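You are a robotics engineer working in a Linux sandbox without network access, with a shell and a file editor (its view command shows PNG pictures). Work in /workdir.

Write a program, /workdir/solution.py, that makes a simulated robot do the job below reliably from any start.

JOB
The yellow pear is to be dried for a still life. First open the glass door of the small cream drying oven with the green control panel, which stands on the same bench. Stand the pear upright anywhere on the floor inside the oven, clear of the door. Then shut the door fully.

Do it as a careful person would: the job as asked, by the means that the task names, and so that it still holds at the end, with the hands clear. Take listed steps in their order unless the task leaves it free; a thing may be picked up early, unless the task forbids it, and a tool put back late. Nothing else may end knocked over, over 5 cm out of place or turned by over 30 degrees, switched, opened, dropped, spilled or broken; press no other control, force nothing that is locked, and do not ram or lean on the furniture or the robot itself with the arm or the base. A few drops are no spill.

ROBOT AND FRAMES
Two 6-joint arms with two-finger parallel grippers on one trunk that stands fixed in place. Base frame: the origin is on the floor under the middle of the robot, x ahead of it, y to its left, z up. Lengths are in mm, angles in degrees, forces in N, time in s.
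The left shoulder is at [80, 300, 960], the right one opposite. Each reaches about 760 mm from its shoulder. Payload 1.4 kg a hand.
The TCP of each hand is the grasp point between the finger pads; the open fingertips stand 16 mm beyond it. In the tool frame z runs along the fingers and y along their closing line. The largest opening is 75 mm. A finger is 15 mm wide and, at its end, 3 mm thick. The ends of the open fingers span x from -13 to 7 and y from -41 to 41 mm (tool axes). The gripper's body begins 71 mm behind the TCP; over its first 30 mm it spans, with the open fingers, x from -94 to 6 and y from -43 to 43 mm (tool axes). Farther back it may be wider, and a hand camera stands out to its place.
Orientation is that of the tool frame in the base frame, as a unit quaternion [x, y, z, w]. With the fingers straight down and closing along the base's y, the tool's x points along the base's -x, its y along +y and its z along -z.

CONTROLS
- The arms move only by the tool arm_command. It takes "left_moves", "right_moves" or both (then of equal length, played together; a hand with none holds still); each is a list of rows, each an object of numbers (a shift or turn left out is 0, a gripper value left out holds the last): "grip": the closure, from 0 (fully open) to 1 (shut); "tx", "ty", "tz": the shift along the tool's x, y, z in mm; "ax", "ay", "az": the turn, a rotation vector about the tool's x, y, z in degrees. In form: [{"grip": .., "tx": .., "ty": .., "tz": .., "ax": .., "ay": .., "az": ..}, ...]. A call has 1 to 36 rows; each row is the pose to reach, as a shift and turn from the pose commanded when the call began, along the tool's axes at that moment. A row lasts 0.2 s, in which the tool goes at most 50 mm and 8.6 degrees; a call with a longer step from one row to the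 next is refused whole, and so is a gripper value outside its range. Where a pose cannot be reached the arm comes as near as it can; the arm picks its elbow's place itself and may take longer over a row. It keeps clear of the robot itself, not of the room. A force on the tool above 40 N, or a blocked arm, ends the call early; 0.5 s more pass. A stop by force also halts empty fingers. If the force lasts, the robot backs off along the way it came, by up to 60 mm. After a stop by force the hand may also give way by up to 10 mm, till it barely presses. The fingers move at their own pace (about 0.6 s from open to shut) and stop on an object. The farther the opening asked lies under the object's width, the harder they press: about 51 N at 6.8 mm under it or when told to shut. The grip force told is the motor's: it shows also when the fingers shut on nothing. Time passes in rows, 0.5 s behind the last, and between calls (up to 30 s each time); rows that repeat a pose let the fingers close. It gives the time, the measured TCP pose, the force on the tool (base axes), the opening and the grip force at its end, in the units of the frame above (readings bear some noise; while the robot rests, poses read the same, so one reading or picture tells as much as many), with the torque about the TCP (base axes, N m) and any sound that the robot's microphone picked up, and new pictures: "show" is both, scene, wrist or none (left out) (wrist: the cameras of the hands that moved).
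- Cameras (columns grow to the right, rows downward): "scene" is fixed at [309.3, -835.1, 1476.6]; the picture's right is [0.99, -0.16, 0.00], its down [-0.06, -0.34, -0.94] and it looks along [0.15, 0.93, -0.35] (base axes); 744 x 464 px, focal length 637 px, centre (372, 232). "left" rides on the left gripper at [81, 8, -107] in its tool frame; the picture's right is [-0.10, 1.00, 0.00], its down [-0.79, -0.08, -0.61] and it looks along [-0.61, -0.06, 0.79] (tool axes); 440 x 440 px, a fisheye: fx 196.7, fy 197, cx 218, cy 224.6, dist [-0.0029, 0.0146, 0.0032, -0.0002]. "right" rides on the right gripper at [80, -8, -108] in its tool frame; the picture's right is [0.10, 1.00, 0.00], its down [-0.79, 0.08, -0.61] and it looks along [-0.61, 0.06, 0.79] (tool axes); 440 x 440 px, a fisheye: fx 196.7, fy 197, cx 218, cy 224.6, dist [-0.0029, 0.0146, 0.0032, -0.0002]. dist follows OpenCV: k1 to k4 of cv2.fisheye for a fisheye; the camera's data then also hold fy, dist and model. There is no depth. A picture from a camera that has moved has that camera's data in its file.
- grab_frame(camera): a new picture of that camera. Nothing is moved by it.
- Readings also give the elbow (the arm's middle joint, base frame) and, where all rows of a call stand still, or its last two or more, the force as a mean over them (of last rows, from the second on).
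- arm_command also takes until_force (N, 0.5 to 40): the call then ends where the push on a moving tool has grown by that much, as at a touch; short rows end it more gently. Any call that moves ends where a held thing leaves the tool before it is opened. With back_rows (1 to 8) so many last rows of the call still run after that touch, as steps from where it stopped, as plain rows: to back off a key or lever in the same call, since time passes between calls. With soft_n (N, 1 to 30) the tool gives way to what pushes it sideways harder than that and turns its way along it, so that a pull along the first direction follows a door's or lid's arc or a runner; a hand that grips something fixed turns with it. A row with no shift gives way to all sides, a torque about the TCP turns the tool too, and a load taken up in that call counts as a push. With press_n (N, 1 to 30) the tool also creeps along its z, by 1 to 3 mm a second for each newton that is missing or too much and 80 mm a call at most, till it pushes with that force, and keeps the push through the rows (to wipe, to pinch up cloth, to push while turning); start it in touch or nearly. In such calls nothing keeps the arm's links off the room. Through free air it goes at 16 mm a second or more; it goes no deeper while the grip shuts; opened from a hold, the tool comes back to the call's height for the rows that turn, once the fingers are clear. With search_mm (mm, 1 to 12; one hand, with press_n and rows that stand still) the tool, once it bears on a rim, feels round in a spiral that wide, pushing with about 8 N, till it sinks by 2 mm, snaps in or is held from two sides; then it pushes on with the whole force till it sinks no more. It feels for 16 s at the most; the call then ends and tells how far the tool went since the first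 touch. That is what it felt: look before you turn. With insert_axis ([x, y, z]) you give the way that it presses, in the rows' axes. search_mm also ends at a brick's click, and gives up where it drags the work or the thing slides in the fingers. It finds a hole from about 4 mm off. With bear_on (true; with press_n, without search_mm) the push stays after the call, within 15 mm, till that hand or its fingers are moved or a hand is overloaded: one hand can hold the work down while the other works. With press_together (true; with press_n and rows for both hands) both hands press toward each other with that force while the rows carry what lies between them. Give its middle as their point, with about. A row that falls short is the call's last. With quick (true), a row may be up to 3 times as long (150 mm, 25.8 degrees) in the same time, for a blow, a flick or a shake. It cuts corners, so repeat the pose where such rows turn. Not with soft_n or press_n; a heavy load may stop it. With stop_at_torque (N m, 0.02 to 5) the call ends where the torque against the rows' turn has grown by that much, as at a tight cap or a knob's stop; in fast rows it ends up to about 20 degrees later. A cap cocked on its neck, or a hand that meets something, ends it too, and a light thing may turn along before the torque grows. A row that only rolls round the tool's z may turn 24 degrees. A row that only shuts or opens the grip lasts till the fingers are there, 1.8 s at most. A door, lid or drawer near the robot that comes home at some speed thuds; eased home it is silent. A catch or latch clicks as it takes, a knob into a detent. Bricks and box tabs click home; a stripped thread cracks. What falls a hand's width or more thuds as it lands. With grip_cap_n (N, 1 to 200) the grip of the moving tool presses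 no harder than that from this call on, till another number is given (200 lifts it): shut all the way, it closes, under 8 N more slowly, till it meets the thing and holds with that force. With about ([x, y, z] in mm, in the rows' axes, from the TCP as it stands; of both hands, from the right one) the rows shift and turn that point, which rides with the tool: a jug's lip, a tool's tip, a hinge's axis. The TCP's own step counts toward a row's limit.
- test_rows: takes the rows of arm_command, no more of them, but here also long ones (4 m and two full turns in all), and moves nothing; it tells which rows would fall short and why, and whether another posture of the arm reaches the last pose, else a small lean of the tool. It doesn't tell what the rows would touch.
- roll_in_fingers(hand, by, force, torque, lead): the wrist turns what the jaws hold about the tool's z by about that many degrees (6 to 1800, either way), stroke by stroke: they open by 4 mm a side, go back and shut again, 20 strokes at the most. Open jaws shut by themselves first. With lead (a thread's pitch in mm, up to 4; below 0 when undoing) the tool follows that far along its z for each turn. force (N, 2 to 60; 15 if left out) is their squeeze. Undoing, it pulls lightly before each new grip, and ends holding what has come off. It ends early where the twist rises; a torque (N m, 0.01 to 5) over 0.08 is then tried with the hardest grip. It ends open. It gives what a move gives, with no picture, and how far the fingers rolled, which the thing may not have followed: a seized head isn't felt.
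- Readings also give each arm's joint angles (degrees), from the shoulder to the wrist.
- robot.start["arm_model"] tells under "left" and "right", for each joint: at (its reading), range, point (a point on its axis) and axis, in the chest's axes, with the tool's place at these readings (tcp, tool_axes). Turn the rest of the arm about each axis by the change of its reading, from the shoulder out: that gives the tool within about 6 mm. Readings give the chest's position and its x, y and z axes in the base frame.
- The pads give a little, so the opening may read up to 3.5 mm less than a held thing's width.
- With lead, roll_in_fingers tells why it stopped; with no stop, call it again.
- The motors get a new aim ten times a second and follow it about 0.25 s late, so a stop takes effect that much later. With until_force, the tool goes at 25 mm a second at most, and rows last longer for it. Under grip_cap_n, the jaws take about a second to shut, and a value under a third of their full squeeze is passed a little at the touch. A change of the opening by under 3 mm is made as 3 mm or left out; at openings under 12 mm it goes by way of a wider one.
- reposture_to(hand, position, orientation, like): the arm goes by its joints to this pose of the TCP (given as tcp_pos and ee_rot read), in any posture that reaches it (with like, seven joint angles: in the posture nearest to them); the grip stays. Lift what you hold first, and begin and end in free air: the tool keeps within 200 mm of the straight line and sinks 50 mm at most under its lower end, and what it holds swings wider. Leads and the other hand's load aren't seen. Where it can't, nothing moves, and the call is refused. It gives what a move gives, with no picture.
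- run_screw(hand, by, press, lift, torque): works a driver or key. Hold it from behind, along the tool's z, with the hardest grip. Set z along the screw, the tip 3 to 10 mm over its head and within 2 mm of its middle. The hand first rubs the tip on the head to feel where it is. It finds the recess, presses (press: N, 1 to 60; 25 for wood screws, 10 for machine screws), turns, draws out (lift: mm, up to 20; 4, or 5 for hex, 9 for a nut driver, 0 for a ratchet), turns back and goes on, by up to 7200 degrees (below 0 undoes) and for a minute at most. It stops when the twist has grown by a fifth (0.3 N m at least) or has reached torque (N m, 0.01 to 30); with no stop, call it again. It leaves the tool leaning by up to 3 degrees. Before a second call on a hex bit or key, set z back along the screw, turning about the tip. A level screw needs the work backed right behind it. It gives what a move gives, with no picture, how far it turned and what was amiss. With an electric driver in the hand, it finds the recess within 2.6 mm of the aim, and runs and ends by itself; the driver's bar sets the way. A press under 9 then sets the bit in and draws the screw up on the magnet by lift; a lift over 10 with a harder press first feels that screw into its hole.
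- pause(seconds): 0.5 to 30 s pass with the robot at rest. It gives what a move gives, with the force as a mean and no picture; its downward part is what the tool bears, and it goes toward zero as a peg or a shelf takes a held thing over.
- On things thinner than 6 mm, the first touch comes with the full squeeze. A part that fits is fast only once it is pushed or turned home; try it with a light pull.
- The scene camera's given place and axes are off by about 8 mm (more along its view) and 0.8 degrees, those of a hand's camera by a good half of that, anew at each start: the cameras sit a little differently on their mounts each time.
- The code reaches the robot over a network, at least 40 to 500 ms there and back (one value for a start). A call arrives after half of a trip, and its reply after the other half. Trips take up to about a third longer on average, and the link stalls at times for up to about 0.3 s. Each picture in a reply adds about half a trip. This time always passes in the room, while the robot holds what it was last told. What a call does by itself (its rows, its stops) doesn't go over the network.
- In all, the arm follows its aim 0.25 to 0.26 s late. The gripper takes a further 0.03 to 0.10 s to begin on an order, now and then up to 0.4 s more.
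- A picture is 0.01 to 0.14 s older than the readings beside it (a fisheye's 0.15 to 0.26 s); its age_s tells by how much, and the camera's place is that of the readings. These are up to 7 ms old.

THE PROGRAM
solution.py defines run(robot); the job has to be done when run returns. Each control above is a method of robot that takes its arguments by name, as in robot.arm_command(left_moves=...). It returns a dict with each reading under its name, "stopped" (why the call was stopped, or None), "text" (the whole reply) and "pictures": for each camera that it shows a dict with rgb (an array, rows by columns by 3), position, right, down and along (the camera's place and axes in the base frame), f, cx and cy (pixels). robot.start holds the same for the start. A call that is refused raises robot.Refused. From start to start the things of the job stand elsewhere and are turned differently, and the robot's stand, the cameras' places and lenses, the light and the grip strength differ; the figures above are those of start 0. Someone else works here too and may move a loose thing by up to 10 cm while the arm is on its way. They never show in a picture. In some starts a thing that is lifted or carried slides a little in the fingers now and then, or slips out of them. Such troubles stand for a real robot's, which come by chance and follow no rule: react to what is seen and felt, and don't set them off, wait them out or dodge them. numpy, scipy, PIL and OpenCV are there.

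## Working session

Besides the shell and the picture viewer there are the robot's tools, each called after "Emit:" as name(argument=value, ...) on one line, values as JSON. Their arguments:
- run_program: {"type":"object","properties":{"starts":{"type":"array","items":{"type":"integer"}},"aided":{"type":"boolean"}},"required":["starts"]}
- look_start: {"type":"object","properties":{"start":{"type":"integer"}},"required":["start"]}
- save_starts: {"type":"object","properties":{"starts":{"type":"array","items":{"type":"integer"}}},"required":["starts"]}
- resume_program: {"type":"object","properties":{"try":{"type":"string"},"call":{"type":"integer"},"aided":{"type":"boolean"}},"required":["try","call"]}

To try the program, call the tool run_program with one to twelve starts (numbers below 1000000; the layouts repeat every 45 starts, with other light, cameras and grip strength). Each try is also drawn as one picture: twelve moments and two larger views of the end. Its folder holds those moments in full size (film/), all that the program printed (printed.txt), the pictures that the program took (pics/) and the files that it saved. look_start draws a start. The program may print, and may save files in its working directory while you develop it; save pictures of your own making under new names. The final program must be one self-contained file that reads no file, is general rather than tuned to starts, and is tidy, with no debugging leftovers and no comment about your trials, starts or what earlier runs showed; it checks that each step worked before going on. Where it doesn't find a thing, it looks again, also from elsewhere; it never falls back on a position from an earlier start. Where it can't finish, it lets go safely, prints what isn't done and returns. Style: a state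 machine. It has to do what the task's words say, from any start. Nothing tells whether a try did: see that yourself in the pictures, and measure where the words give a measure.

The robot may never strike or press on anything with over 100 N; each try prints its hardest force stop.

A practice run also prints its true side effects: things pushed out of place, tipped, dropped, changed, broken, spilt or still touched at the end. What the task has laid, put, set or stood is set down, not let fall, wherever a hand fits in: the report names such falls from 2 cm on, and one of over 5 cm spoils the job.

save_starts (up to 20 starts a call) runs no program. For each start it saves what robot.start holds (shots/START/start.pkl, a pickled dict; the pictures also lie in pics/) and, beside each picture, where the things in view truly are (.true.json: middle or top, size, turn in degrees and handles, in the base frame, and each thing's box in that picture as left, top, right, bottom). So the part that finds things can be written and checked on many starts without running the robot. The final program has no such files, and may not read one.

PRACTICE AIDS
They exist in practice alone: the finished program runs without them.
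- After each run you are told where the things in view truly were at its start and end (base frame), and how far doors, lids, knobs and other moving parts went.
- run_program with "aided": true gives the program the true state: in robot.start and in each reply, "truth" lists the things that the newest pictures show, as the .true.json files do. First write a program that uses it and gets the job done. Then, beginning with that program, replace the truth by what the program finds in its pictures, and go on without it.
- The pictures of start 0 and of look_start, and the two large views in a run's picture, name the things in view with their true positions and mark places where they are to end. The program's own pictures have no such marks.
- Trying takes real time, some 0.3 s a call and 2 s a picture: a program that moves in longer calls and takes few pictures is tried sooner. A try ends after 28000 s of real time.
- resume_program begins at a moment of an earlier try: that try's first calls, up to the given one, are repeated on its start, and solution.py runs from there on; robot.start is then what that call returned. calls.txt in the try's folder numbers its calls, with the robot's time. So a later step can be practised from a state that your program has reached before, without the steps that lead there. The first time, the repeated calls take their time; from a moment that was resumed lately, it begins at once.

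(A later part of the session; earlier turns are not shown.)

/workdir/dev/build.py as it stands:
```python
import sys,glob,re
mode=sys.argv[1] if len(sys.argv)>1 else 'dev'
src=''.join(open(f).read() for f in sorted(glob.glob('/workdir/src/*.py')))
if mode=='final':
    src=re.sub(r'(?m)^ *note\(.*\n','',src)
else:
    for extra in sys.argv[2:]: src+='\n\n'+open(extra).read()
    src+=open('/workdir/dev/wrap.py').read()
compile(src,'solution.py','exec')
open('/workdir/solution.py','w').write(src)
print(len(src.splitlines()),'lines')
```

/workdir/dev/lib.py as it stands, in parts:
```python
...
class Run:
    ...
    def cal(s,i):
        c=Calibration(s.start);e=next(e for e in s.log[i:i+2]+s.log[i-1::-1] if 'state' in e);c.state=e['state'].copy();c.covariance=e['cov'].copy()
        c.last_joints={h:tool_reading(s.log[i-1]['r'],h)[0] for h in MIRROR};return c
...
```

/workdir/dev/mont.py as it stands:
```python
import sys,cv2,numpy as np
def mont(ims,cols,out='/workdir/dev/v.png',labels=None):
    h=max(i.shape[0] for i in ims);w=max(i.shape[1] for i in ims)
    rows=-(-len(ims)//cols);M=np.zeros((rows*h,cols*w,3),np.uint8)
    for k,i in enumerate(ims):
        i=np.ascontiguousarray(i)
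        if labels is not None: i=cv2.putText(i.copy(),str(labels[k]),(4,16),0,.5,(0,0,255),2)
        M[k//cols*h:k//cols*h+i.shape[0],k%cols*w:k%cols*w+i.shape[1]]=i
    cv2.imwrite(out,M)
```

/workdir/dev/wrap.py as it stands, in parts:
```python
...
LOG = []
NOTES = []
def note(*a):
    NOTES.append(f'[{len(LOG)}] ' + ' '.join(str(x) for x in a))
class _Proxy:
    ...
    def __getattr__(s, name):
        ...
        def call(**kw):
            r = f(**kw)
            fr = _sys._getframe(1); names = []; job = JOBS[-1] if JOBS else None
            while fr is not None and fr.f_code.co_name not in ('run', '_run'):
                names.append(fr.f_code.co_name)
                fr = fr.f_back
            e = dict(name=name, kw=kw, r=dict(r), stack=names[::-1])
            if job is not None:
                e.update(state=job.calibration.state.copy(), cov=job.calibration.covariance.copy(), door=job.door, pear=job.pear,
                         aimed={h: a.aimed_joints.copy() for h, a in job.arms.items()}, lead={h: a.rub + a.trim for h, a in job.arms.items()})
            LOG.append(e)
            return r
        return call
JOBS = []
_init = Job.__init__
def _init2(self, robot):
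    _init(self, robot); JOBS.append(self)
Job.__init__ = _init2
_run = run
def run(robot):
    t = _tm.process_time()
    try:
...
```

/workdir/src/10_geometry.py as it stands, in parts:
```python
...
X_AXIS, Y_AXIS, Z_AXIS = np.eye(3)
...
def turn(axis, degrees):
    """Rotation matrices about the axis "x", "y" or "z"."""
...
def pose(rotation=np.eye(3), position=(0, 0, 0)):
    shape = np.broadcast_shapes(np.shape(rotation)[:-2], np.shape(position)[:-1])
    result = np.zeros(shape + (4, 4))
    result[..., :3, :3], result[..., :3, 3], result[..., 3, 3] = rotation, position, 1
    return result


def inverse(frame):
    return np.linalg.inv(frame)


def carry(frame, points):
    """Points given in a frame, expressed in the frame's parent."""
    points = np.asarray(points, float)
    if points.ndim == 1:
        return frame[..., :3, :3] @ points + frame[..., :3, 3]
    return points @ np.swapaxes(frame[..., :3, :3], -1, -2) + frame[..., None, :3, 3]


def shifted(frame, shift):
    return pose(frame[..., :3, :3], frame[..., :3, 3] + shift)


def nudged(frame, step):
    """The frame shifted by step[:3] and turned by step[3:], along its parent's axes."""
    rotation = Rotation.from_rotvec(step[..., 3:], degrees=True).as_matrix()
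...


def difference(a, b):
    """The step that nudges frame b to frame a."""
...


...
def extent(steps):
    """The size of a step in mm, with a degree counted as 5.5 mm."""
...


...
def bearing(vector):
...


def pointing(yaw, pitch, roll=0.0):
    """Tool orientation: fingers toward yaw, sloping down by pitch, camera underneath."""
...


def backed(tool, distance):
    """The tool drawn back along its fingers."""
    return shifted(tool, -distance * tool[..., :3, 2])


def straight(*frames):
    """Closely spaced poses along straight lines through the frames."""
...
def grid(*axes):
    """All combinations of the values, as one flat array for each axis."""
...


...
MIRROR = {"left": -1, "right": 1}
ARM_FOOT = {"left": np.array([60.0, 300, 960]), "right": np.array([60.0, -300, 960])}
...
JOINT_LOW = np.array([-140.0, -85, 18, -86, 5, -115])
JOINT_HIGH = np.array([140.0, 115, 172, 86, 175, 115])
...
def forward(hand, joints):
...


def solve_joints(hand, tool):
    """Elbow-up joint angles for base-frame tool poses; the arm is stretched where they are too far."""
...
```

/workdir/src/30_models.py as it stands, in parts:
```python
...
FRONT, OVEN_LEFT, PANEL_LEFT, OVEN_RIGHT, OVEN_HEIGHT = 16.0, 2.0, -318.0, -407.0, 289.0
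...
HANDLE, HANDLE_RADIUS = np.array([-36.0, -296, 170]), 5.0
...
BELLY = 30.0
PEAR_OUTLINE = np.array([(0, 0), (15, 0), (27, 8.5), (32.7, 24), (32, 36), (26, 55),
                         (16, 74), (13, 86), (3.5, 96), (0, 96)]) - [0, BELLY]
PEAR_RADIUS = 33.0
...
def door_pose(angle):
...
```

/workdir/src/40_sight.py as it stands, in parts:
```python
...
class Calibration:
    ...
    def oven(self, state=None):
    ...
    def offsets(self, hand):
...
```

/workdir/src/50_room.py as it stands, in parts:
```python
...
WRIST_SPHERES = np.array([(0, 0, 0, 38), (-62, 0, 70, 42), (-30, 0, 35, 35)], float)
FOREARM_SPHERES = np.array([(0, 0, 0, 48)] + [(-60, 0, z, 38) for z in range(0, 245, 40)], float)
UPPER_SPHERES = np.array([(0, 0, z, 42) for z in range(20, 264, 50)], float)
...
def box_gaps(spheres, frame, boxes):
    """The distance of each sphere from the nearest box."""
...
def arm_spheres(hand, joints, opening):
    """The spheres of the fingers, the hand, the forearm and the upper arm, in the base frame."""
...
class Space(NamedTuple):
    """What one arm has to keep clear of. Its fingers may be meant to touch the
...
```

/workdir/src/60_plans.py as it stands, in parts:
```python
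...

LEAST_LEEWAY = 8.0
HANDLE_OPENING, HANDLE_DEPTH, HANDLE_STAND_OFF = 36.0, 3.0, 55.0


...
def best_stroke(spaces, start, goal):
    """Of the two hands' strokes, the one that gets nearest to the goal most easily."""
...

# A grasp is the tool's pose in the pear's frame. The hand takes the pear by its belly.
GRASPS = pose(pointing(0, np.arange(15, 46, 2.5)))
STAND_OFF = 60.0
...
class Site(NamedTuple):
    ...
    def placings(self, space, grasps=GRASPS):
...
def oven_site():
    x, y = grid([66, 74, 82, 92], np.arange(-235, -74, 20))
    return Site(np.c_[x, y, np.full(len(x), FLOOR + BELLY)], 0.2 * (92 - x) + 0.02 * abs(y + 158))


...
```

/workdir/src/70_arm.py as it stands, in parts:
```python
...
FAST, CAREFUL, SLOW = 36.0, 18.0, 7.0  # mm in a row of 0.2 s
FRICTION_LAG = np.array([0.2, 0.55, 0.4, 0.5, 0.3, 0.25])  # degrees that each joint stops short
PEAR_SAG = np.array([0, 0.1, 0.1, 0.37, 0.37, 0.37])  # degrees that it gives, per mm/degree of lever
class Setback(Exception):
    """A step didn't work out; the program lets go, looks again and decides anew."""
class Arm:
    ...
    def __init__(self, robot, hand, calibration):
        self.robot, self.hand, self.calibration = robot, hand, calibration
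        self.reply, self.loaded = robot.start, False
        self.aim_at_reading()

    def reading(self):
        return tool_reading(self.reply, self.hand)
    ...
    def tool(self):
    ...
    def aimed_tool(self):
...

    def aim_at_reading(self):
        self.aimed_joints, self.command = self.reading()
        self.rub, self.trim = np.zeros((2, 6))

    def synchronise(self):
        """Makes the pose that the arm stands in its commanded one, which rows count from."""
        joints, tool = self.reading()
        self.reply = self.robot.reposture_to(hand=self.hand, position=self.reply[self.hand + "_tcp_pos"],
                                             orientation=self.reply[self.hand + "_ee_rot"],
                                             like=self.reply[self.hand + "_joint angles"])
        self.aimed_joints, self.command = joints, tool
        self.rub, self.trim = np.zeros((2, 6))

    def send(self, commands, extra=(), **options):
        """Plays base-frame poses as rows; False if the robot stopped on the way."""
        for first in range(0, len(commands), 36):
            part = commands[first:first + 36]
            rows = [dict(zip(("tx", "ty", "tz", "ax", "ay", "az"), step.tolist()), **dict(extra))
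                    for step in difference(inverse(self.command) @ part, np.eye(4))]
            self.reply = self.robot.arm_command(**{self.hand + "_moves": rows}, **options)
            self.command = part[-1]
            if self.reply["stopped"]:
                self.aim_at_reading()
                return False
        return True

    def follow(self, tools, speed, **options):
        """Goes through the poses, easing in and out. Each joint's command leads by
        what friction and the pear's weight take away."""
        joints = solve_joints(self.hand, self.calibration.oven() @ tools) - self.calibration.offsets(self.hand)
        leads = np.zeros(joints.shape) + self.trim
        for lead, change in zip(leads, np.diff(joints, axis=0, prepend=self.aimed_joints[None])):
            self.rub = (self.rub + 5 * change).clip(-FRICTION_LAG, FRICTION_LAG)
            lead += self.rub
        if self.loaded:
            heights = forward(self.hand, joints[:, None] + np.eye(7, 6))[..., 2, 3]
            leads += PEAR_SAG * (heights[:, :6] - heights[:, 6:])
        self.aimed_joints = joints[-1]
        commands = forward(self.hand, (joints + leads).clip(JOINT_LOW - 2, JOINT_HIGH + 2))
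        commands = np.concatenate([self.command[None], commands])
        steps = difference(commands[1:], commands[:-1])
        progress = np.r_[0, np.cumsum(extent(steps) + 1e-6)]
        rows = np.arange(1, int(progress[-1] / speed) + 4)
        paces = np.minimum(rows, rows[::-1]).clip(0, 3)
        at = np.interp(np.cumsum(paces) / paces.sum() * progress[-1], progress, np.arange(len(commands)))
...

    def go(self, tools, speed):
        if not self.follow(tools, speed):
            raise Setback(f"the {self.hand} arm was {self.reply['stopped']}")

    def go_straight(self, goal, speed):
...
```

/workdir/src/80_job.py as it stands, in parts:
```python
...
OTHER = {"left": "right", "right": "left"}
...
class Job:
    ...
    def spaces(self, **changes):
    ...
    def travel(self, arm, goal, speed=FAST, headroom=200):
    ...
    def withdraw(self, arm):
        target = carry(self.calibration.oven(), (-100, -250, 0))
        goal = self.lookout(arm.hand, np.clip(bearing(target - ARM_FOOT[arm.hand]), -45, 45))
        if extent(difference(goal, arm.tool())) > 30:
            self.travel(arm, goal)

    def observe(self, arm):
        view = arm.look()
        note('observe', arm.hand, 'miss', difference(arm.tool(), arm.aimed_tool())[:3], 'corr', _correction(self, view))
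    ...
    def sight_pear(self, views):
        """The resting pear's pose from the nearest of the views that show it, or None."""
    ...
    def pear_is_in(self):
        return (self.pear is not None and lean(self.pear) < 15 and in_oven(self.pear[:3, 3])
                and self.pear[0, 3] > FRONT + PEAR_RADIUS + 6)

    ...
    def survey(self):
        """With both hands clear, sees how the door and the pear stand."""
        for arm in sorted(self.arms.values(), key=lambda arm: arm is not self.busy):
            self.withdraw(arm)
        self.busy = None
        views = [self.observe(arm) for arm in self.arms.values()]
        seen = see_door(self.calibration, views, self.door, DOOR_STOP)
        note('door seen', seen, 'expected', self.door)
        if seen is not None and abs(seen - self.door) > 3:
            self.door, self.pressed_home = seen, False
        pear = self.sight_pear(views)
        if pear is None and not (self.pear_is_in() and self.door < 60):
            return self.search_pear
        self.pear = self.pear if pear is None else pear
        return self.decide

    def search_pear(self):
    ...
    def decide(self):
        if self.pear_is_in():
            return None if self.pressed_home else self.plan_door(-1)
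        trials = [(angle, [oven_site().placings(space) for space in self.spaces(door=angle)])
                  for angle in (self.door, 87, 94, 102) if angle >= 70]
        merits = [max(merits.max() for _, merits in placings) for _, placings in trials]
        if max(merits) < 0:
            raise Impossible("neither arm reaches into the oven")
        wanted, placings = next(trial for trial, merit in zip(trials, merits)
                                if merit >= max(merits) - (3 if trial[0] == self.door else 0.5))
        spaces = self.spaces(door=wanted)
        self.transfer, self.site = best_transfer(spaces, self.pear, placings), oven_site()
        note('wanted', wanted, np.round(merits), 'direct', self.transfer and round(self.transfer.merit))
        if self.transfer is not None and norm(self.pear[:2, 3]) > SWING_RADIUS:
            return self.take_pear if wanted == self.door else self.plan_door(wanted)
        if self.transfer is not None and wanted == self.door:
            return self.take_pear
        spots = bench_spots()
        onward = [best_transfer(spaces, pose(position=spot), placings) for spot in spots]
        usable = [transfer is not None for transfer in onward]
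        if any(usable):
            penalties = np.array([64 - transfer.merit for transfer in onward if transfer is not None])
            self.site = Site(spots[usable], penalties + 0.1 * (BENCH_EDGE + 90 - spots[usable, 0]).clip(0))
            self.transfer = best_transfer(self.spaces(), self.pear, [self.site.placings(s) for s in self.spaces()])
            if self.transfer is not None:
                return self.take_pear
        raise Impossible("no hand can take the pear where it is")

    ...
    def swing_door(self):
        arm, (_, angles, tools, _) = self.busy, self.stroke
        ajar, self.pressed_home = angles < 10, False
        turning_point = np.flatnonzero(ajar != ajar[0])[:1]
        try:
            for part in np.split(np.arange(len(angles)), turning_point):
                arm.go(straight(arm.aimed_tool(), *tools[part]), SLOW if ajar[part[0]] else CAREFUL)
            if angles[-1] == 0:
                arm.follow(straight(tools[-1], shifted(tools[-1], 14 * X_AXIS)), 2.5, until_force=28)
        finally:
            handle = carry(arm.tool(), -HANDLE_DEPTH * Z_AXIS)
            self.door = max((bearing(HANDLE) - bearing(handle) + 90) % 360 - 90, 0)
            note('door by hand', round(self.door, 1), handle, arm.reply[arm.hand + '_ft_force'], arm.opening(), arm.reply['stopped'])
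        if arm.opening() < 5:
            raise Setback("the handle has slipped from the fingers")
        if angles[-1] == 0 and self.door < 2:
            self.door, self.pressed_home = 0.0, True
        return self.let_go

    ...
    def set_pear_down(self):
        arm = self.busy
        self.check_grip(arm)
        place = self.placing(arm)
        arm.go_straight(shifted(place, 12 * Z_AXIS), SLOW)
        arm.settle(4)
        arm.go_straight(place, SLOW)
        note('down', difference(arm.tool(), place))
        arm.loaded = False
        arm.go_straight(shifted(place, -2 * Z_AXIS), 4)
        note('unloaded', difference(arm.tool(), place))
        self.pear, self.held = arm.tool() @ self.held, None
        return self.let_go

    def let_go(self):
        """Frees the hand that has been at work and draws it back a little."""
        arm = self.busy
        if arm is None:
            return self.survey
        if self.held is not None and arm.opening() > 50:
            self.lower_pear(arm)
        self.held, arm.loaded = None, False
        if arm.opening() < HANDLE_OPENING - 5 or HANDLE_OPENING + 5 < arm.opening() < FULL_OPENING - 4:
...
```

```bash
cd /workdir && python - <<'E'
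import re
def sub(f,a,b):
    s=open(f).read();assert s.count(a)==1,(f,a,s.count(a));open(f,'w').write(s.replace(a,b))
sub('src/30_models.py','''PEAR_OUTLINE = np.array([(0, 0), (15, 0), (27, 8.5), (32.7, 24), (32, 36), (26, 55),
                         (16, 74), (13, 86), (3.5, 96), (0, 96)]) - [0, BELLY]''','''PEAR_OUTLINE = np.array([(0, -0.7), (15.5, -0.7), (27.5, 8), (33.5, 24), (33, 36), (26.7, 55.5),
                         (16.6, 75), (13.4, 87.5), (3.5, 98), (0, 98)]) - [0, BELLY]''')
sub('src/50_room.py','[(0, 0, 0, 48)] + [(-60, 0, z, 38) for z in range(0, 245, 40)]','[(0, 0, 0, 48), (-60, 0, 0, 77)] + [(-60, 0, z, 41) for z in range(80, 245, 40)]')
s=open('src/70_arm.py').read()
a=s.index('    def aim_at_reading');b=s.index('    def go(self')
s=s[:a]+'''    def synchronise(self):
        """Makes the pose that the arm stands in its commanded one, which rows count from."""
        here = self.reply
        self.aimed_joints, self.command = self.reading()
        self.rub, self.trim = np.zeros((2, 6))
        self.reply = self.robot.reposture_to(hand=self.hand, position=here[self.hand + "_tcp_pos"],
                                             orientation=here[self.hand + "_ee_rot"],
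                                             like=here[self.hand + "_joint angles"])

    def send(self, commands, extra=(), **options):
        """Plays base-frame poses as rows; returns why the robot stopped on the way, if it did."""
        rows = [dict(zip(("tx", "ty", "tz", "ax", "ay", "az"), step.tolist()), **dict(extra))
                for step in difference(inverse(self.command) @ commands, np.eye(4))]
        self.reply = self.robot.arm_command(**{self.hand + "_moves": rows}, **options)
        self.command, stopped = commands[-1], self.reply["stopped"]
        if stopped:
            self.synchronise()
        return stopped

    def follow(self, tools, speed, **options):
        """Goes through the poses, easing in and out and never turning a joint fast, so that the soft
        arm doesn't swing. Each joint's command leads by what friction and the pear's weight take away."""
        joints = solve_joints(self.hand, self.calibration.oven() @ tools) - self.calibration.offsets(self.hand)
        changes = np.diff(joints, axis=0, prepend=self.aimed_joints[None])
        leads = np.zeros(joints.shape) + self.trim
        for lead, change in zip(leads, changes):
            self.rub = (self.rub + 5 * change).clip(-FRICTION_LAG, FRICTION_LAG)
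            lead += self.rub
        if self.loaded:
            heights = forward(self.hand, joints[:, None] + np.eye(7, 6))[..., 2, 3]
            leads += PEAR_SAG * (heights[:, :6] - heights[:, 6:])
        self.aimed_joints = joints[-1]
        commands = forward(self.hand, (joints + leads).clip(JOINT_LOW - 2, JOINT_HIGH + 2))
        commands = np.concatenate([self.command[None], commands])
        steps = difference(commands[1:], commands[:-1])
        progress = np.r_[0, np.cumsum(np.maximum(extent(steps), abs(changes * JOINT_LEVER).max(1)) + 1e-6)]
        legs = int(progress[-1] / speed / 32) + 1
        rows = np.arange(1, int(progress[-1] / speed / legs) + 5)
        paces = np.minimum(rows, rows[::-1]).clip(0, 4)
        for leg in range(legs):
            shares = (leg + np.cumsum(paces) / paces.sum()) / legs
            at = np.interp(shares * progress[-1], progress, np.arange(len(commands)))
            index = at.astype(int).clip(0, len(steps) - 1)
            stopped = self.send(nudged(commands[index], steps[index] * (at - index)[:, None]), **options)
            if stopped:
                return stopped
        return None

'''+s[b:]
s=s.replace('''        self.aim_at_reading()

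    def reading''','''        self.aimed_joints, self.command = self.reading()
        self.rub, self.trim = np.zeros((2, 6))

    def reading''')
s=s.replace('''        if not self.follow(tools, speed):
            raise Setback(f"the {self.hand} arm was {self.reply['stopped']}")''','''        stopped = self.follow(tools, speed)
        if stopped:
            raise Setback(f"the {self.hand} arm was {stopped}")''')
s=s.replace('FRICTION_LAG =','JOINT_LEVER = np.array([6.0, 10, 6, 5, 0, 0])  # mm that a degree of each joint counts as\nFRICTION_LAG =',1)
open('src/70_arm.py','w').write(s)

f='src/80_job.py'
sub(f,'''            self.travel(arm, goal)

    def observe''','''            self.travel(arm, goal)
            arm.synchronise()

    def observe''')
sub(f,'self.pear[0, 3] > FRONT + PEAR_RADIUS + 6','self.pear[0, 3] > FRONT + PEAR_RADIUS + 2')
sub(f,'''        self.pear = self.pear if pear is None else pear
        return self.decide
''','''        if pear is not None and (self.pear is None or extent(difference(pear, self.pear) * [1, 1, 1, 1, 1, 0]) > 25):
            self.pear = pear
        return self.decide
''')
sub(f,'''        trials = [(angle, [oven_site().placings(space) for space in self.spaces(door=angle)])
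                  for angle in (self.door, 87, 94, 102) if angle >= 70]
        merits = [max(merits.max() for _, merits in placings) for _, placings in trials]
        if max(merits) < 0:''','''        widest = widest_opening(self.spaces(pear=None), self.door)
        trials = [(angle, [oven_site().placings(space) for space in self.spaces(door=angle)])
                  for angle in (self.door, widest - 12, widest - 8, widest - 4, widest) if angle >= self.door]
        merits = [max(merits.max() for _, merits in placings) for _, placings in trials]
        if max(merits) < 0:''')
sub(f,'''        arm.loaded = False
        arm.go_straight(shifted(place, -2 * Z_AXIS), 4)
        note('unloaded', difference(arm.tool(), place))
        self.pear, self.held = arm.tool() @ self.held, None
        return self.let_go
''','''        arm.loaded = False
        arm.go_straight(place, 4)
        note('unloaded', difference(arm.tool(), place))
        for _ in range(4):
            height = arm.tool()[2, 3]
            arm.go_straight(shifted(arm.aimed_tool(), -6 * Z_AXIS), 4)
            note('lower', difference(arm.tool(), place))
            if height - arm.tool()[2, 3] < 3:
                break
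        self.pear, self.held = arm.tool() @ self.held, None
        self.let_go()
        self.pear = self.sight_pear([self.observe(arm)])
        return self.survey
''')
sub(f,"arm.follow(straight(tools[-1], shifted(tools[-1], 14 * X_AXIS)), 2.5, until_force=28)","note('home', arm.tool()[:3, 3], arm.reply[arm.hand + '_ft_force'])\n                arm.follow(straight(tools[-1], shifted(tools[-1], 14 * X_AXIS)), 2.5, until_force=22)")
sub('src/60_plans.py','''# A grasp is the tool's pose''','''def widest_opening(spaces, door):
    """How far the hands can open the door between them."""
    while door < WIDE_OPEN - 3 and (stroke := best_stroke(spaces, door, WIDE_OPEN)):
        door = stroke.angles[-1]
    return door


# A grasp is the tool's pose''')
sub('src/60_plans.py','LEAST_LEEWAY = 8.0\n','LEAST_LEEWAY = 8.0\nWIDE_OPEN = 108.0\n')
sub('dev/wrap.py',"            LOG.append(e)\n","""            LOG.append(e)
            for l in r['text'].split('\\n'):
                if l.strip() and not l.startswith(('left_', 'right_', 'clock', 'chest', 'stops so')) and not any(w in l for w in ('allow a turn', 'picture', 'truth')): note('!!', names[::-1][:2], l[:150])
            t = r.get('truth') or []
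            t = {x['name']: x for x in (t['things'] if isinstance(t, dict) else t)}
            if r.get('pictures') and 'pear' in t:
                d = next(x for x in (s.start['truth']['things'] if isinstance(s.start['truth'], dict) else s.start['truth']) if x['name'] == 'drying cabinet door')
                ax = np.array(d['pivot']); yaw = bearing(np.array(d['handles'][0]) - ax) - bearing(HANDLE)
                TRUE[:] = [(np.array(t['pear']['centre']) - ax) @ turn('z', yaw) - [0, 0, 18.5], t['pear']['tilt'], t.get('drying cabinet door', {}).get('now')]
""")
sub('dev/wrap.py',"NOTES = []\n","NOTES = []\nTRUE = []\n")
sub('dev/wrap.py',"' '.join(str(x) for x in a))","' '.join(str(x) for x in a) + (' TRUE ' + ' '.join(map(str, TRUE)) if TRUE and a[0] in ('sight', 'held') else ''))")
E
cat > dev/stands.py <<'E'
import sys;sys.path.insert(0,'/workdir/dev')
from lib import *
for name,(x,y,yaw) in {'std':(684,278,0),'std+':(706,264,-1),'std-':(672,287,1.4),'16':(684,228,0),'1':(684,-122,0),'20':(684,478,0),'18':(634,628,0),'21':(751,-358,-45)}.items():
    O=pose(turn('z',yaw),(x,y,879));t=time.time();sp=[]
    for h in MIRROR:
        o=OTHER[h];tg=carry(O,(-100,-250,0));T=pose(turn('z',np.clip(bearing(tg-ARM_FOOT[o]),-45,45)),ARM_FOOT[o])@pose(pointing(0,30),(230,0,160))
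        sp.append(Space(h,O,np.concatenate(arm_spheres(o,solve_joints(o,T),75)),75,0))
    w=widest_opening(sp,0);s=f'{name} widest {w:.0f}:'
    for a in (w-12,w-8,w-4,w):
        pl=[oven_site().placings(q._replace(door=a)) for q in sp];k=int(pl[1][1].max()>pl[0][1].max());T,m=pl[k];b=m.argmax()
        s+=f' | {a:.0f} {"LR"[k]} m{m[b]:.0f} n{(m>=0).sum()} sl{15+2.5*b} {T[b,:2,3].round()} el{sp[k].joints(T[b])[2]:.0f}'
    print(s,f'{time.time()-t:.1f}s')
E
python dev/stands.py
```

```text
std widest 108: | 96 L m23 n3 sl20.0 [  66. -155.] el39 | 100 L m25 n4 sl20.0 [  74. -155.] el38 | 104 L m26 n5 sl20.0 [  82. -115.] el39 | 108 L m26 n5 sl20.0 [  82. -115.] el39 3.0s
std+ widest 108: | 96 L m16 n1 sl17.5 [  66. -115.] el32 | 100 L m17 n2 sl17.5 [  66. -135.] el35 | 104 L m17 n2 sl17.5 [  66. -135.] el35 | 108 L m17 n2 sl17.5 [  66. -135.] el35 2.4s
std- widest 108: | 96 L m23 n4 sl20.0 [  74. -175.] el37 | 100 L m26 n5 sl20.0 [  82. -175.] el36 | 104 L m27 n5 sl20.0 [  82. -155.] el41 | 108 L m27 n5 sl20.0 [  82. -155.] el41 2.9s
16 widest 108: | 96 L m-1 n0 sl15.0 [  66. -235.] el14 | 100 L m17 n1 sl17.5 [  66. -155.] el32 | 104 L m22 n3 sl20.0 [  66. -115.] el37 | 108 L m23 n3 sl20.0 [  66. -135.] el38 2.8s
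1 widest 108: | 96 R m28 n5 sl20.0 [  92. -155.] el42 | 100 R m28 n5 sl20.0 [  92. -155.] el42 | 104 R m28 n5 sl20.0 [  92. -155.] el42 | 108 R m28 n5 sl20.0 [  92. -155.] el42 3.5s
20 widest 93: | 81 L m28 n5 sl20.0 [  92. -155.] el42 | 85 L m28 n5 sl20.0 [  92. -155.] el42 | 89 L m28 n5 sl20.0 [  92. -155.] el42 | 93 L m28 n5 sl20.0 [  92. -155.] el42 2.5s
18 widest 82: | 70 L m28 n5 sl20.0 [  92. -155.] el57 | 74 L m28 n5 sl20.0 [  92. -155.] el57 | 78 L m28 n5 sl20.0 [  92. -155.] el57 | 82 L m28 n5 sl20.0 [  92. -155.] el57 2.5s
21 widest 99: | 87 R m27 n5 sl20.0 [  92. -175.] el62 | 91 R m27 n5 sl20.0 [  92. -175.] el62 | 95 R m27 n5 sl20.0 [  92. -175.] el62 | 99 R m27 n5 sl20.0 [  92. -175.] el62 2.8s
```

```bash
cd /workdir && cat > dev/elb2.py <<'E'
import sys,re;sys.path.insert(0,'/workdir/dev')
from lib import *
c=Run('010_start0').cal(59);out=[]
for f in sorted(glob.glob('runs/01[34]_*/notes.txt')):
  for l in open(f):
    n=[float(x) for x in re.findall(r'-?\d+\.?\d*',l)];J=np.array(n[3:9]);d=n[9]
    if not 92.5<d<110: continue
    a=[np.concatenate(arm_spheres('left',j,60)) for j in (J+c.offsets('left'),J)]
    g=[box_gaps(s,O@door_pose(d),DOOR_BOXES) for s,O in zip(a,(c.oven(),pose(position=(684,278,880))))]
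    out.append(f'{g[0].min():.0f}({g[0].argmin()})/{g[1].min():.0f}({g[1].argmin()})')
print(*out)
E
python dev/elb2.py
```

```text
18(41)/-1(41) 18(41)/-1(41) 17(41)/-1(41) 13(7)/-1(41) 18(41)/-0(41) 18(41)/-0(41) 18(41)/-0(41) 18(41)/-0(41) 13(41)/-3(41) 19(41)/-0(41) 20(41)/1(41) 15(42)/1(41) 4(31)/1(41) -12(38)/-15(38) -18(38)/-22(38)
```

```bash
cd /workdir && sed -i 's/(-60, 0, 0, 77)/(-60, 0, 0, 88)/' src/50_room.py && python - <<'E'
def sub(f,a,b):
    s=open(f).read();assert s.count(a)==1,(f,a,s.count(a));open(f,'w').write(s.replace(a,b))
sub('src/60_plans.py','grid([66, 74, 82, 92], np.arange(-235, -74, 20))','grid([58, 65, 72, 80, 90], np.arange(-225, -104, 20))')
sub('src/60_plans.py','0.2 * (92 - x) + 0.02 * abs(y + 158))','0.006 * (95 - x) ** 2 + 0.03 * abs(y + 158))')
sub('dev/stands.py',"'16':(684,228,0),","'16':(684,228,0),'16+':(706,214,-1),")
sub('src/80_job.py','if merit >= max(merits) - (3 if trial[0] == self.door else 0.5))','if merit >= max(max(merits) - (3 if trial[0] == self.door else 0.1), 0))')
E
python dev/stands.py; python dev/build.py dev
```

```text
std widest 108: | 96 L m19 n3 sl20.0 [  58. -185.] el39 | 100 L m25 n5 sl20.0 [  72. -145.] el36 | 104 L m27 n5 sl20.0 [  80. -125.] el39 | 108 L m27 n5 sl20.0 [  80. -125.] el39 2.6s
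std+ widest 108: | 96 L m14 n2 sl17.5 [  58. -145.] el34 | 100 L m17 n2 sl20.0 [  58. -105.] el35 | 104 L m20 n3 sl20.0 [  65. -105.] el35 | 108 L m20 n3 sl20.0 [  65. -105.] el35 2.6s
std- widest 108: | 96 L m21 n4 sl20.0 [  65. -205.] el36 | 100 L m25 n6 sl20.0 [  72. -165.] el41 | 104 L m27 n6 sl20.0 [  80. -165.] el40 | 108 L m27 n6 sl20.0 [  80. -165.] el40 2.8s
16 widest 108: | 96 L m-1 n0 sl15.0 [  58. -225.] el14 | 100 L m9 n1 sl17.5 [  58. -165.] el37 | 104 L m20 n3 sl20.0 [  58. -145.] el36 | 108 L m23 n4 sl20.0 [  65. -145.] el36 2.9s
16+ widest 108: | 96 L m-1 n0 sl15.0 [  58. -225.] el14 | 100 L m-1 n0 sl15.0 [  58. -225.] el14 | 104 L m9 n1 sl17.5 [  58. -125.] el32 | 108 L m13 n2 sl17.5 [  58. -125.] el32 2.4s
1 widest 108: | 96 R m29 n6 sl20.0 [  90. -165.] el44 | 100 R m29 n6 sl20.0 [  90. -165.] el44 | 104 R m29 n6 sl20.0 [  90. -165.] el44 | 108 R m29 n6 sl20.0 [  90. -165.] el44 3.6s
20 widest 93: | 81 L m29 n6 sl20.0 [  90. -165.] el44 | 85 L m29 n6 sl20.0 [  90. -165.] el44 | 89 L m29 n6 sl20.0 [  90. -165.] el44 | 93 L m29 n6 sl20.0 [  90. -165.] el44 2.5s
18 widest 82: | 70 L m28 n6 sl20.0 [  90. -165.] el59 | 74 L m28 n6 sl20.0 [  90. -165.] el59 | 78 L m28 n6 sl20.0 [  90. -165.] el59 | 82 L m28 n6 sl20.0 [  90. -165.] el59 2.5s
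21 widest 99: | 87 R m28 n6 sl20.0 [  90. -165.] el61 | 91 R m28 n6 sl20.0 [  90. -165.] el61 | 95 R m28 n6 sl20.0 [  90. -165.] el61 | 99 R m28 n6 sl20.0 [  90. -165.] el61 3.0s
1486 lines
```

```bash
cd /workdir && python - <<'E'
def sub(f,a,b):
    s=open(f).read();assert s.count(a)==1,(f,a,s.count(a));open(f,'w').write(s.replace(a,b))
sub('src/60_plans.py','GRASPS = pose(pointing(0, np.arange(15, 46, 2.5)))','GRASPS = backed(pose(pointing(0, np.arange(15, 46, 2.5)), -2 * Z_AXIS), 3)')
E
python dev/build.py dev
cat > dev/n.sh <<'E'
#!/bin/bash
# brief notes of a run
f=$(ls -d /workdir/runs/*$1 | tail -1)/notes.txt
grep -vE "${2:-observe|STATE (decide|survey|let_go)}" $f | sed 's/  */ /g; s/\[ /[/g' | cut -c1-${3:-170}
E
chmod +x dev/n.sh
```

```text
1486 lines
```

Emit:
run_program(starts=[0,16,1], aided=true)

```text
start 0: the program ran to its end; ended at 285 s after 99 calls; force stops 0; side effects: none; picture: runs/015_start0/film.png
truly, at the start (base frame, mm): drying cabinet door middle [690.0, 114.0, 1050.0], turned to 0.0 degrees (shut 0.0, open 115.0); pear middle [546.0, 50.0, 928.0], turned 142.0 degrees; hare transfer film middle [451.0, -325.0, 880.0], turned -90.0 degrees; bird film negative middle [456.0, 285.0, 880.0], turned -91.0 degrees; cream coaster blank middle [456.0, -210.0, 882.0], turned -90.0 degrees; boat transfer film middle [451.0, -435.0, 880.0], turned -90.0 degrees; cyanotype sheet middle [461.0, 460.0, 880.0], turned -90.0 degrees; white coaster blank middle [478.0, -548.0, 882.0], turned 0.0 degrees; plate bench left drawer middle [609.0, -158.0, 760.0], slid to 0.0 (shut 0.0, open 360.0); orange polymer plate middle [461.0, 640.0, 881.0], turned -88.0 degrees; heat press die middle [656.0, -450.0, 964.0],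 slid to 0.0 (shut 0.0, open 24.0); heat press power switch middle [576.0, -588.0, 920.0], turned to 0.0 degrees (shut 0.0, open 90.0); screen squeegee middle [458.0, -670.0, 891.0], turned -90.0 degrees; plate bench far left drawer middle [609.0, 527.0, 760.0], slid to 0.0 (shut 0.0, open 360.0); exposure unit start button middle [626.0, 550.0, 975.0], slid to -0.0 (shut 0.0, open 4.0); heat press middle [689.0, -492.0, 990.0], turned -90.0 degrees
truly, at the end (base frame, mm): drying cabinet door middle [690.0, 114.0, 1050.0], turned to 0.0 degrees (shut 0.0, open 115.0); pear middle [749.0, 156.0, 979.0], turned 154.0 degrees; drying cabinet floor top [830.0, 120.0, 930.0], turned -90.0 degrees; cream coaster blank middle [456.0, -210.0, 882.0], turned -90.0 degrees; bird film negative middle [456.0, 285.0, 880.0], turned -91.0 degrees; hare transfer film middle [451.0, -325.0, 880.0], turned -90.0 degrees; boat transfer film middle [451.0, -435.0, 880.0], turned -90.0 degrees; cyanotype sheet middle [461.0, 460.0, 880.0], turned -90.0 degrees; heat press lever middle [593.0, -450.0, 1194.0], turned to -0.0 degrees (shut 0.0, open 42.0)
truly, parts that move: drying cabinet door turns from 0 (shut) to 115 (open) degrees: 0 at the start, 0 to 108.2 on the way, 0 at the end; plate bench left drawer slides from 0 (shut) to 360 (open) mm: 0 at the start, 0 to 0 on the way, 0 at the end; heat press die slides from 0 (shut) to 24 (open) mm: 0 at the start, 0 to 0 on the way, 0 at the end; heat press power switch turns from 0 (shut) to 90 (open) degrees: 0 at the start, 0 to 0 on the way, 0 at the end; plate bench far left drawer slides from 0 (shut) to 360 (open) mm: 0 at the start, 0 to 0 on the way, 0 at the end; exposure unit start button slides from 0 (shut) to 4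 (open) mm: -0 at the start, -0 to -0 on the way, -0 at the end; drying cabinet power switch turns from 0 (shut) to 90 (open) degrees: 0 at the start, 0 to 0 on the way, 0 at the end; heat press lever turns from 0 (shut) to 42 (open) degrees: -0 at the start, -0 to -0 on the way, -0 at the end
Done: the pear stands in the oven and the door is shut.

start 16: the program ran to its end; ended at 235 s after 79 calls; force stops 0; side effects: none; picture: runs/015_start16/film.png
truly, at the start (base frame, mm): drying cabinet door middle [690.0, 64.0, 1050.0], turned to 0.0 degrees (shut 0.0, open 115.0); pear middle [481.0, -23.0, 928.0], turned 4.0 degrees; cream coaster blank middle [456.0, -260.0, 882.0], turned -90.0 degrees; hare transfer film middle [451.0, -375.0, 880.0], turned -90.0 degrees; bird film negative middle [456.0, 235.0, 880.0], turned -91.0 degrees; cyanotype sheet middle [461.0, 410.0, 880.0], turned -90.0 degrees; boat transfer film middle [451.0, -485.0, 880.0], turned -90.0 degrees; orange polymer plate middle [461.0, 590.0, 881.0], turned -88.0 degrees; plate bench left drawer middle [609.0, -208.0, 760.0], slid to 0.0 (shut 0.0, open 360.0); white coaster blank middle [478.0, -598.0, 882.0], turned 0.0 degrees; plate bench far left drawer middle [609.0, 477.0, 760.0], slid to 0.0 (shut 0.0, open 360.0); exposure unit start button middle [626.0, 500.0, 975.0], slid to -0.0 (shut 0.0, open 4.0); heat press die middle [656.0, -500.0, 964.0], slid to 0.0 (shut 0.0, open 24.0); drying cabinet power switch middle [685.0, -135.0, 980.0], turned to 0.0 degrees (shut 0.0, open 90.0); heat press power switch middle [576.0, -638.0, 920.0], turned to 0.0 degrees (shut 0.0, open 90.0); screen squeegee middle [458.0, -720.0, 891.0], turned -90.0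 degrees
truly, at the end (base frame, mm): drying cabinet door middle [690.0, 64.0, 1050.0], turned to 0.0 degrees (shut 0.0, open 115.0); pear middle [743.0, 104.0, 979.0], turned 42.0 degrees; drying cabinet floor top [830.0, 70.0, 930.0], turned -90.0 degrees; cream coaster blank middle [456.0, -260.0, 882.0], turned -90.0 degrees; bird film negative middle [456.0, 235.0, 880.0], turned -91.0 degrees; hare transfer film middle [451.0, -375.0, 880.0], turned -90.0 degrees; cyanotype sheet middle [461.0, 410.0, 880.0], turned -90.0 degrees; boat transfer film middle [451.0, -485.0, 880.0], turned -90.0 degrees
truly, parts that move: drying cabinet door turns from 0 (shut) to 115 (open) degrees: 0 at the start, 0 to 109.6 on the way, 0 at the end; plate bench left drawer slides from 0 (shut) to 360 (open) mm: 0 at the start, 0 to 0 on the way, 0 at the end; plate bench far left drawer slides from 0 (shut) to 360 (open) mm: 0 at the start, 0 to 0 on the way, 0 at the end; exposure unit start button slides from 0 (shut) to 4 (open) mm: -0 at the start, -0 to -0 on the way, -0 at the end; heat press die slides from 0 (shut) to 24 (open) mm: 0 at the start, 0 to 0 on the way, 0 at the end; drying cabinet power switch turns from 0 (shut) to 90 (open) degrees: 0 at the start, 0 to 0 on the way, 0 at the end; heat press power switch turns from 0 (shut) to 90 (open) degrees: 0 at the start, 0 to 0 on the way, 0 at the end; heat press lever turns from 0 (shut) to 42 (open) degrees: -0 at the start, -0 to -0 on the way, -0 at the end
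Setback in take_pear: the pear has been moved
Done: the pear stands in the oven and the door is shut.

start 1: the program ran to its end; ended at 269 s after 100 calls; force stops 0; side effects: none; picture: runs/015_start1/film.png
truly, at the start (base frame, mm): drying cabinet door middle [690.0, -286.0, 1050.0], turned to 0.0 degrees (shut 0.0, open 115.0); pear middle [516.0, -441.0, 928.0], turned 155.0 degrees; drying cabinet floor top [830.0, -280.0, 930.0], turned -90.0 degrees; orange polymer plate middle [461.0, 240.0, 881.0], turned -88.0 degrees; yellow polymer plate middle [461.0, 420.0, 881.0], turned -90.0 degrees; bird film negative middle [456.0, -115.0, 880.0], turned -91.0 degrees; cyanotype sheet middle [461.0, 60.0, 880.0], turned -90.0 degrees; cream coaster blank middle [456.0, -610.0, 882.0], turned -90.0 degrees; exposure unit start button middle [626.0, 150.0, 975.0], slid to -0.0 (shut 0.0, open 4.0); plate bench far left drawer middle [609.0, 127.0, 760.0], slid to 0.0 (shut 0.0, open 360.0); exposure unit middle [706.0, 300.0, 925.0], turned -90.0 degrees; plate bench left drawer middle [609.0, -558.0, 760.0], slid to 0.0 (shut 0.0, open 360.0); exposure unit lid middle [705.0, 351.0, 995.0], turned to -0.0 degrees (shut 0.0, open 92.0); drying cabinet power switch middle [685.0, -485.0, 980.0], turned to 0.0 degrees (shut 0.0, open 90.0); hare transfer film middle [451.0, -725.0, 880.0], turned -90.0 degrees
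truly, at the end (base frame, mm): drying cabinet door middle [690.0, -286.0, 1050.0], turned to 0.0 degrees (shut 0.0, open 115.0); pear middle [516.0, -441.0, 928.0], turned 155.0 degrees; drying cabinet floor top [830.0, -280.0, 930.0], turned -90.0 degrees; cyanotype sheet middle [461.0, 60.0, 880.0], turned -90.0 degrees; orange polymer plate middle [461.0, 240.0, 881.0], turned -88.0 degrees; bird film negative middle [456.0, -115.0, 880.0], turned -91.0 degrees; exposure unit start button middle [626.0, 150.0, 975.0], slid to -0.0 (shut 0.0, open 4.0); cream coaster blank middle [456.0, -610.0, 882.0], turned -90.0 degrees; yellow polymer plate middle [461.0, 420.0, 881.0], turned -90.0 degrees
truly, parts that move: drying cabinet door turns from 0 (shut) to 115 (open) degrees: 0 at the start, 0 to 0 on the way, 0 at the end; exposure unit start button slides from 0 (shut) to 4 (open) mm: -0 at the start, -0 to -0 on the way, -0 at the end; plate bench far left drawer slides from 0 (shut) to 360 (open) mm: 0 at the start, 0 to 0 on the way, 0 at the end; plate bench left drawer slides from 0 (shut) to 360 (open) mm: 0 at the start, 0 to 0 on the way, 0 at the end; exposure unit lid turns from 0 (shut) to 92 (open) degrees: -0 at the start, -0 to -0 on the way, -0 at the end; drying cabinet power switch turns from 0 (shut) to 90 (open) degrees: 0 at the start, 0 to 0 on the way, 0 at the end
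Setback in take_pear: the pear has been moved
Setback in take_pear: the pear has been moved
Setback in take_pear: the pear has been moved
Setback in take_pear: the pear has been moved
Setback in take_pear: the pear has been moved
Setback in take_pear: the pear has been moved
Setback in take_pear: the pear has been moved
Setback in take_pear: the pear has been moved
Setback in take_pear: the pear has been moved
Setback in take_pear: the pear has been moved
Setback in take_pear: the pear has been moved
Not done, as too many tries have failed: the pear doesn't stand in the oven.
```

```bash
cd /workdir && dev/n.sh 015_start0 'observe|STATE'; echo; dev/n.sh 015_start1 STATE | head -14
```

```text
[12] door seen 0.5 expected 0.0
[12] sight [(489, '[-158. -219.9 33.4]', 0), (521, '[-159. -238. 32.7]', 0)] TRUE [-138.8 -227.5 29.5] 0 0.0
[12] wanted 104.0 [-1. 12. 17. 19. 19.] direct None
[15] sight [(252, '[-142. -223.8 30. ]', 0)] TRUE [-138.8 -227.5 29.5] 0 0.0
[17] sight [(179, '[-141.6 -224.9 29.3]', 1)] TRUE [-138.8 -227.5 29.5] 0 0.0
[20] gripped 62.1 [-0.3 -0.1 1.7]
[22] held 62.1 [-2.3 -0. 3.9 0.5 -2.8 -0.7] TRUE [-140.8 -227.5 69.5] 1 0.0
[22] placing [-222. -328. 31.9] 0 [11.4 11.5 11.3 11.7 11.3 11.9 11.2]
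[24] held 62.1 [-0.4 0.6 1.2 -0.8 -2.9 0.7] TRUE [-220.1 -327.3 61.5] 3 0.0
[24] placing [-222.6 -329. 32.8] 0 [12.6 12.6 12.6 12.7 12.6 12.8 12.6]
[26] down [0.4 0.4 4.5 0.2 -0.4 0. ]
[27] unloaded [-2. 0.1 -2. -0.2 0.1 0. ]
[28] lower [-0. 0.7 -2.2 0. -0.3 0.1]
[32] sight [(175, '[-224.6 -331.4 29.2]', 0)] TRUE [-222.1 -331.3 30.5] 0 0.0
[36] door seen 0.0 expected 0.0
[36] sight [(502, '[-223.8 -333.5 29.9]', 0), (436, '[-217. -326. 28.]', 0)] TRUE [-222.1 -331.3 30.5] 0 0.0
[36] wanted 108.0 [-1. 15. 20. 22. 23.] direct 51
[36] stroke left [0. 108.] 0.2
[42] sight [(431, '[-221. -328.3 29.9]', 0)] TRUE [-222.1 -331.3 30.5] 0 -0.0
[45] door by hand 107.7 [-275.7 126.2 150.4] [-8.4, -2.0, -4.8] 9.9 None
[52] door seen 109.0 expected 107.66283076611433
[52] sight [(501, '[-224.1 -332.7 29.6]', 0), (433, '[-220.7 -327.9 29. ]', 0)] TRUE [-222.1 -331.3 30.5] 0 108.0
[52] wanted 107.66283076611433 [23. 23.] direct 51
[55] sight [(264, '[-226.9 -331.8 30.9]', 0)] TRUE [-222.1 -331.3 30.5] 0 108.0
[57] sight [(194, '[-227.3 -332.4 30.7]', 1)] TRUE [-222.1 -331.3 30.5] 0 108.0
[60] gripped 61.7 [-4.1 -0.6 2.5]
[62] held 61.7 [-5. -1. 7.4 -0.2 -3.2 0.5] TRUE [-221.1 -332.3 72.5] 0 108.0
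[62] placing [60. -121.5 75. ] -3 [18.6 21.3 12.7 -1. -1. -1. -1. ]
[64] held 61.7 [0.4 -0.1 1.5 0.1 -0.2 -0.2] TRUE [-39.3 -99.9 103.5] 1 108.0
[64] placing [58.9 -121.1 76. ] -3 [19.5 22.1 11.8 17.5 -1. -1. -1. ]
[66] held 61.7 [-0.8 -0.1 -0.5 0.6 1. -1.4] TRUE [59.6 -122.2 92.5] 2 108.0
[66] placing [59.1 -121. 74.9] -3 [17.5 19.8 14.2 -1. -1. -1. -1. ]
[71] down [-1. -0.2 13.8 -0.1 -0.9 0.3]
[72] unloaded [-2.3 -0.3 -1.5 0.3 0.6 0.3]
[73] lower [-2.8 -0.3 -1.1 0.2 0.4 0.3]
[77] sight [(188, '[60.4 -120.7 80.3]', 0)] TRUE [64.6 -122.2 80.5] 0 108.0
[81] door seen 109.0 expected 107.66283076611433
[81] sight [(655, '[66. -119. 79.9]', 0), (751, '[64.8 -122. 77.3]', 0)] TRUE [64.6 -122.2 80.5] 0 108.0
[81] stroke left [107.7 0. ] 0.19
[84] door near 108.0 expected 107.66283076611433
[87] sight [(753, '[66.1 -121. 77.4]', 0)] TRUE [64.6 -122.2 80.5] 0 108.2
[90] home [-33.3 -291. 159.5] [-5.0, 5.0, 0.1]
[91] !! ['swing_door', 'follow'] heard: click
[92] door by hand 0 [-23.1 -296.6 162.5] [-2.2, 1.6, 0.8] 8.2 None
[99] door seen 0.5 expected 0.0
[99] sight [(713, '[125.5 -130.8 75.4]', 0), (781, '[89.7 -105.1 75.1]', 0)] TRUE [64.6 -122.2 80.5] 0 0.0
[99] cpu 25

[11] observe left miss [-0.2 0.3 0.1] corr [-120.1 -23.4 -15.3 -0.9 5.5 3.9]
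[12] observe right miss [-0.1 0.3 -0.2] corr None
[12] door seen 1.0 expected 0.0
[12] sight [(837, '[-161.3 -363.8 38.4]', 0), (434, '[-130.4 -342. 32.2]', 2)] TRUE [-169.1 -318.4 29.5] 0 0.0
[12] wanted 96.0 [-1. 28. 28. 28. 28.] direct None
[15] observe right miss [-0.8 0.8 -2.2] corr None
[15] sight [(272, '[-107.6 -324.1 40.9]', 0)] TRUE [-169.1 -318.4 29.5] 0 0.0
[21] observe left miss [0.1 0.1 -0.1] corr [-4.3 3.7 -5.2 0.4 -0.5 0.2]
[22] observe right miss [0.4 0.1 0.3] corr None
[22] door seen 1.0 expected 0.0
[22] sight [(819, '[-165.4 -346. 38.4]', 1), (435, '[-134.8 -340.1 29.9]', 1)] TRUE [-169.1 -318.4 29.5] 0 0.0
[22] wanted 96.0 [-1. 28. 28. 28. 28.] direct None
[25] observe right miss [0.5 -0.3 0.3] corr None
[25] sight [(292, '[-89.7 -327.8 39.4]', 0)] TRUE [-169.1 -318.4 29.5] 0 0.0
```

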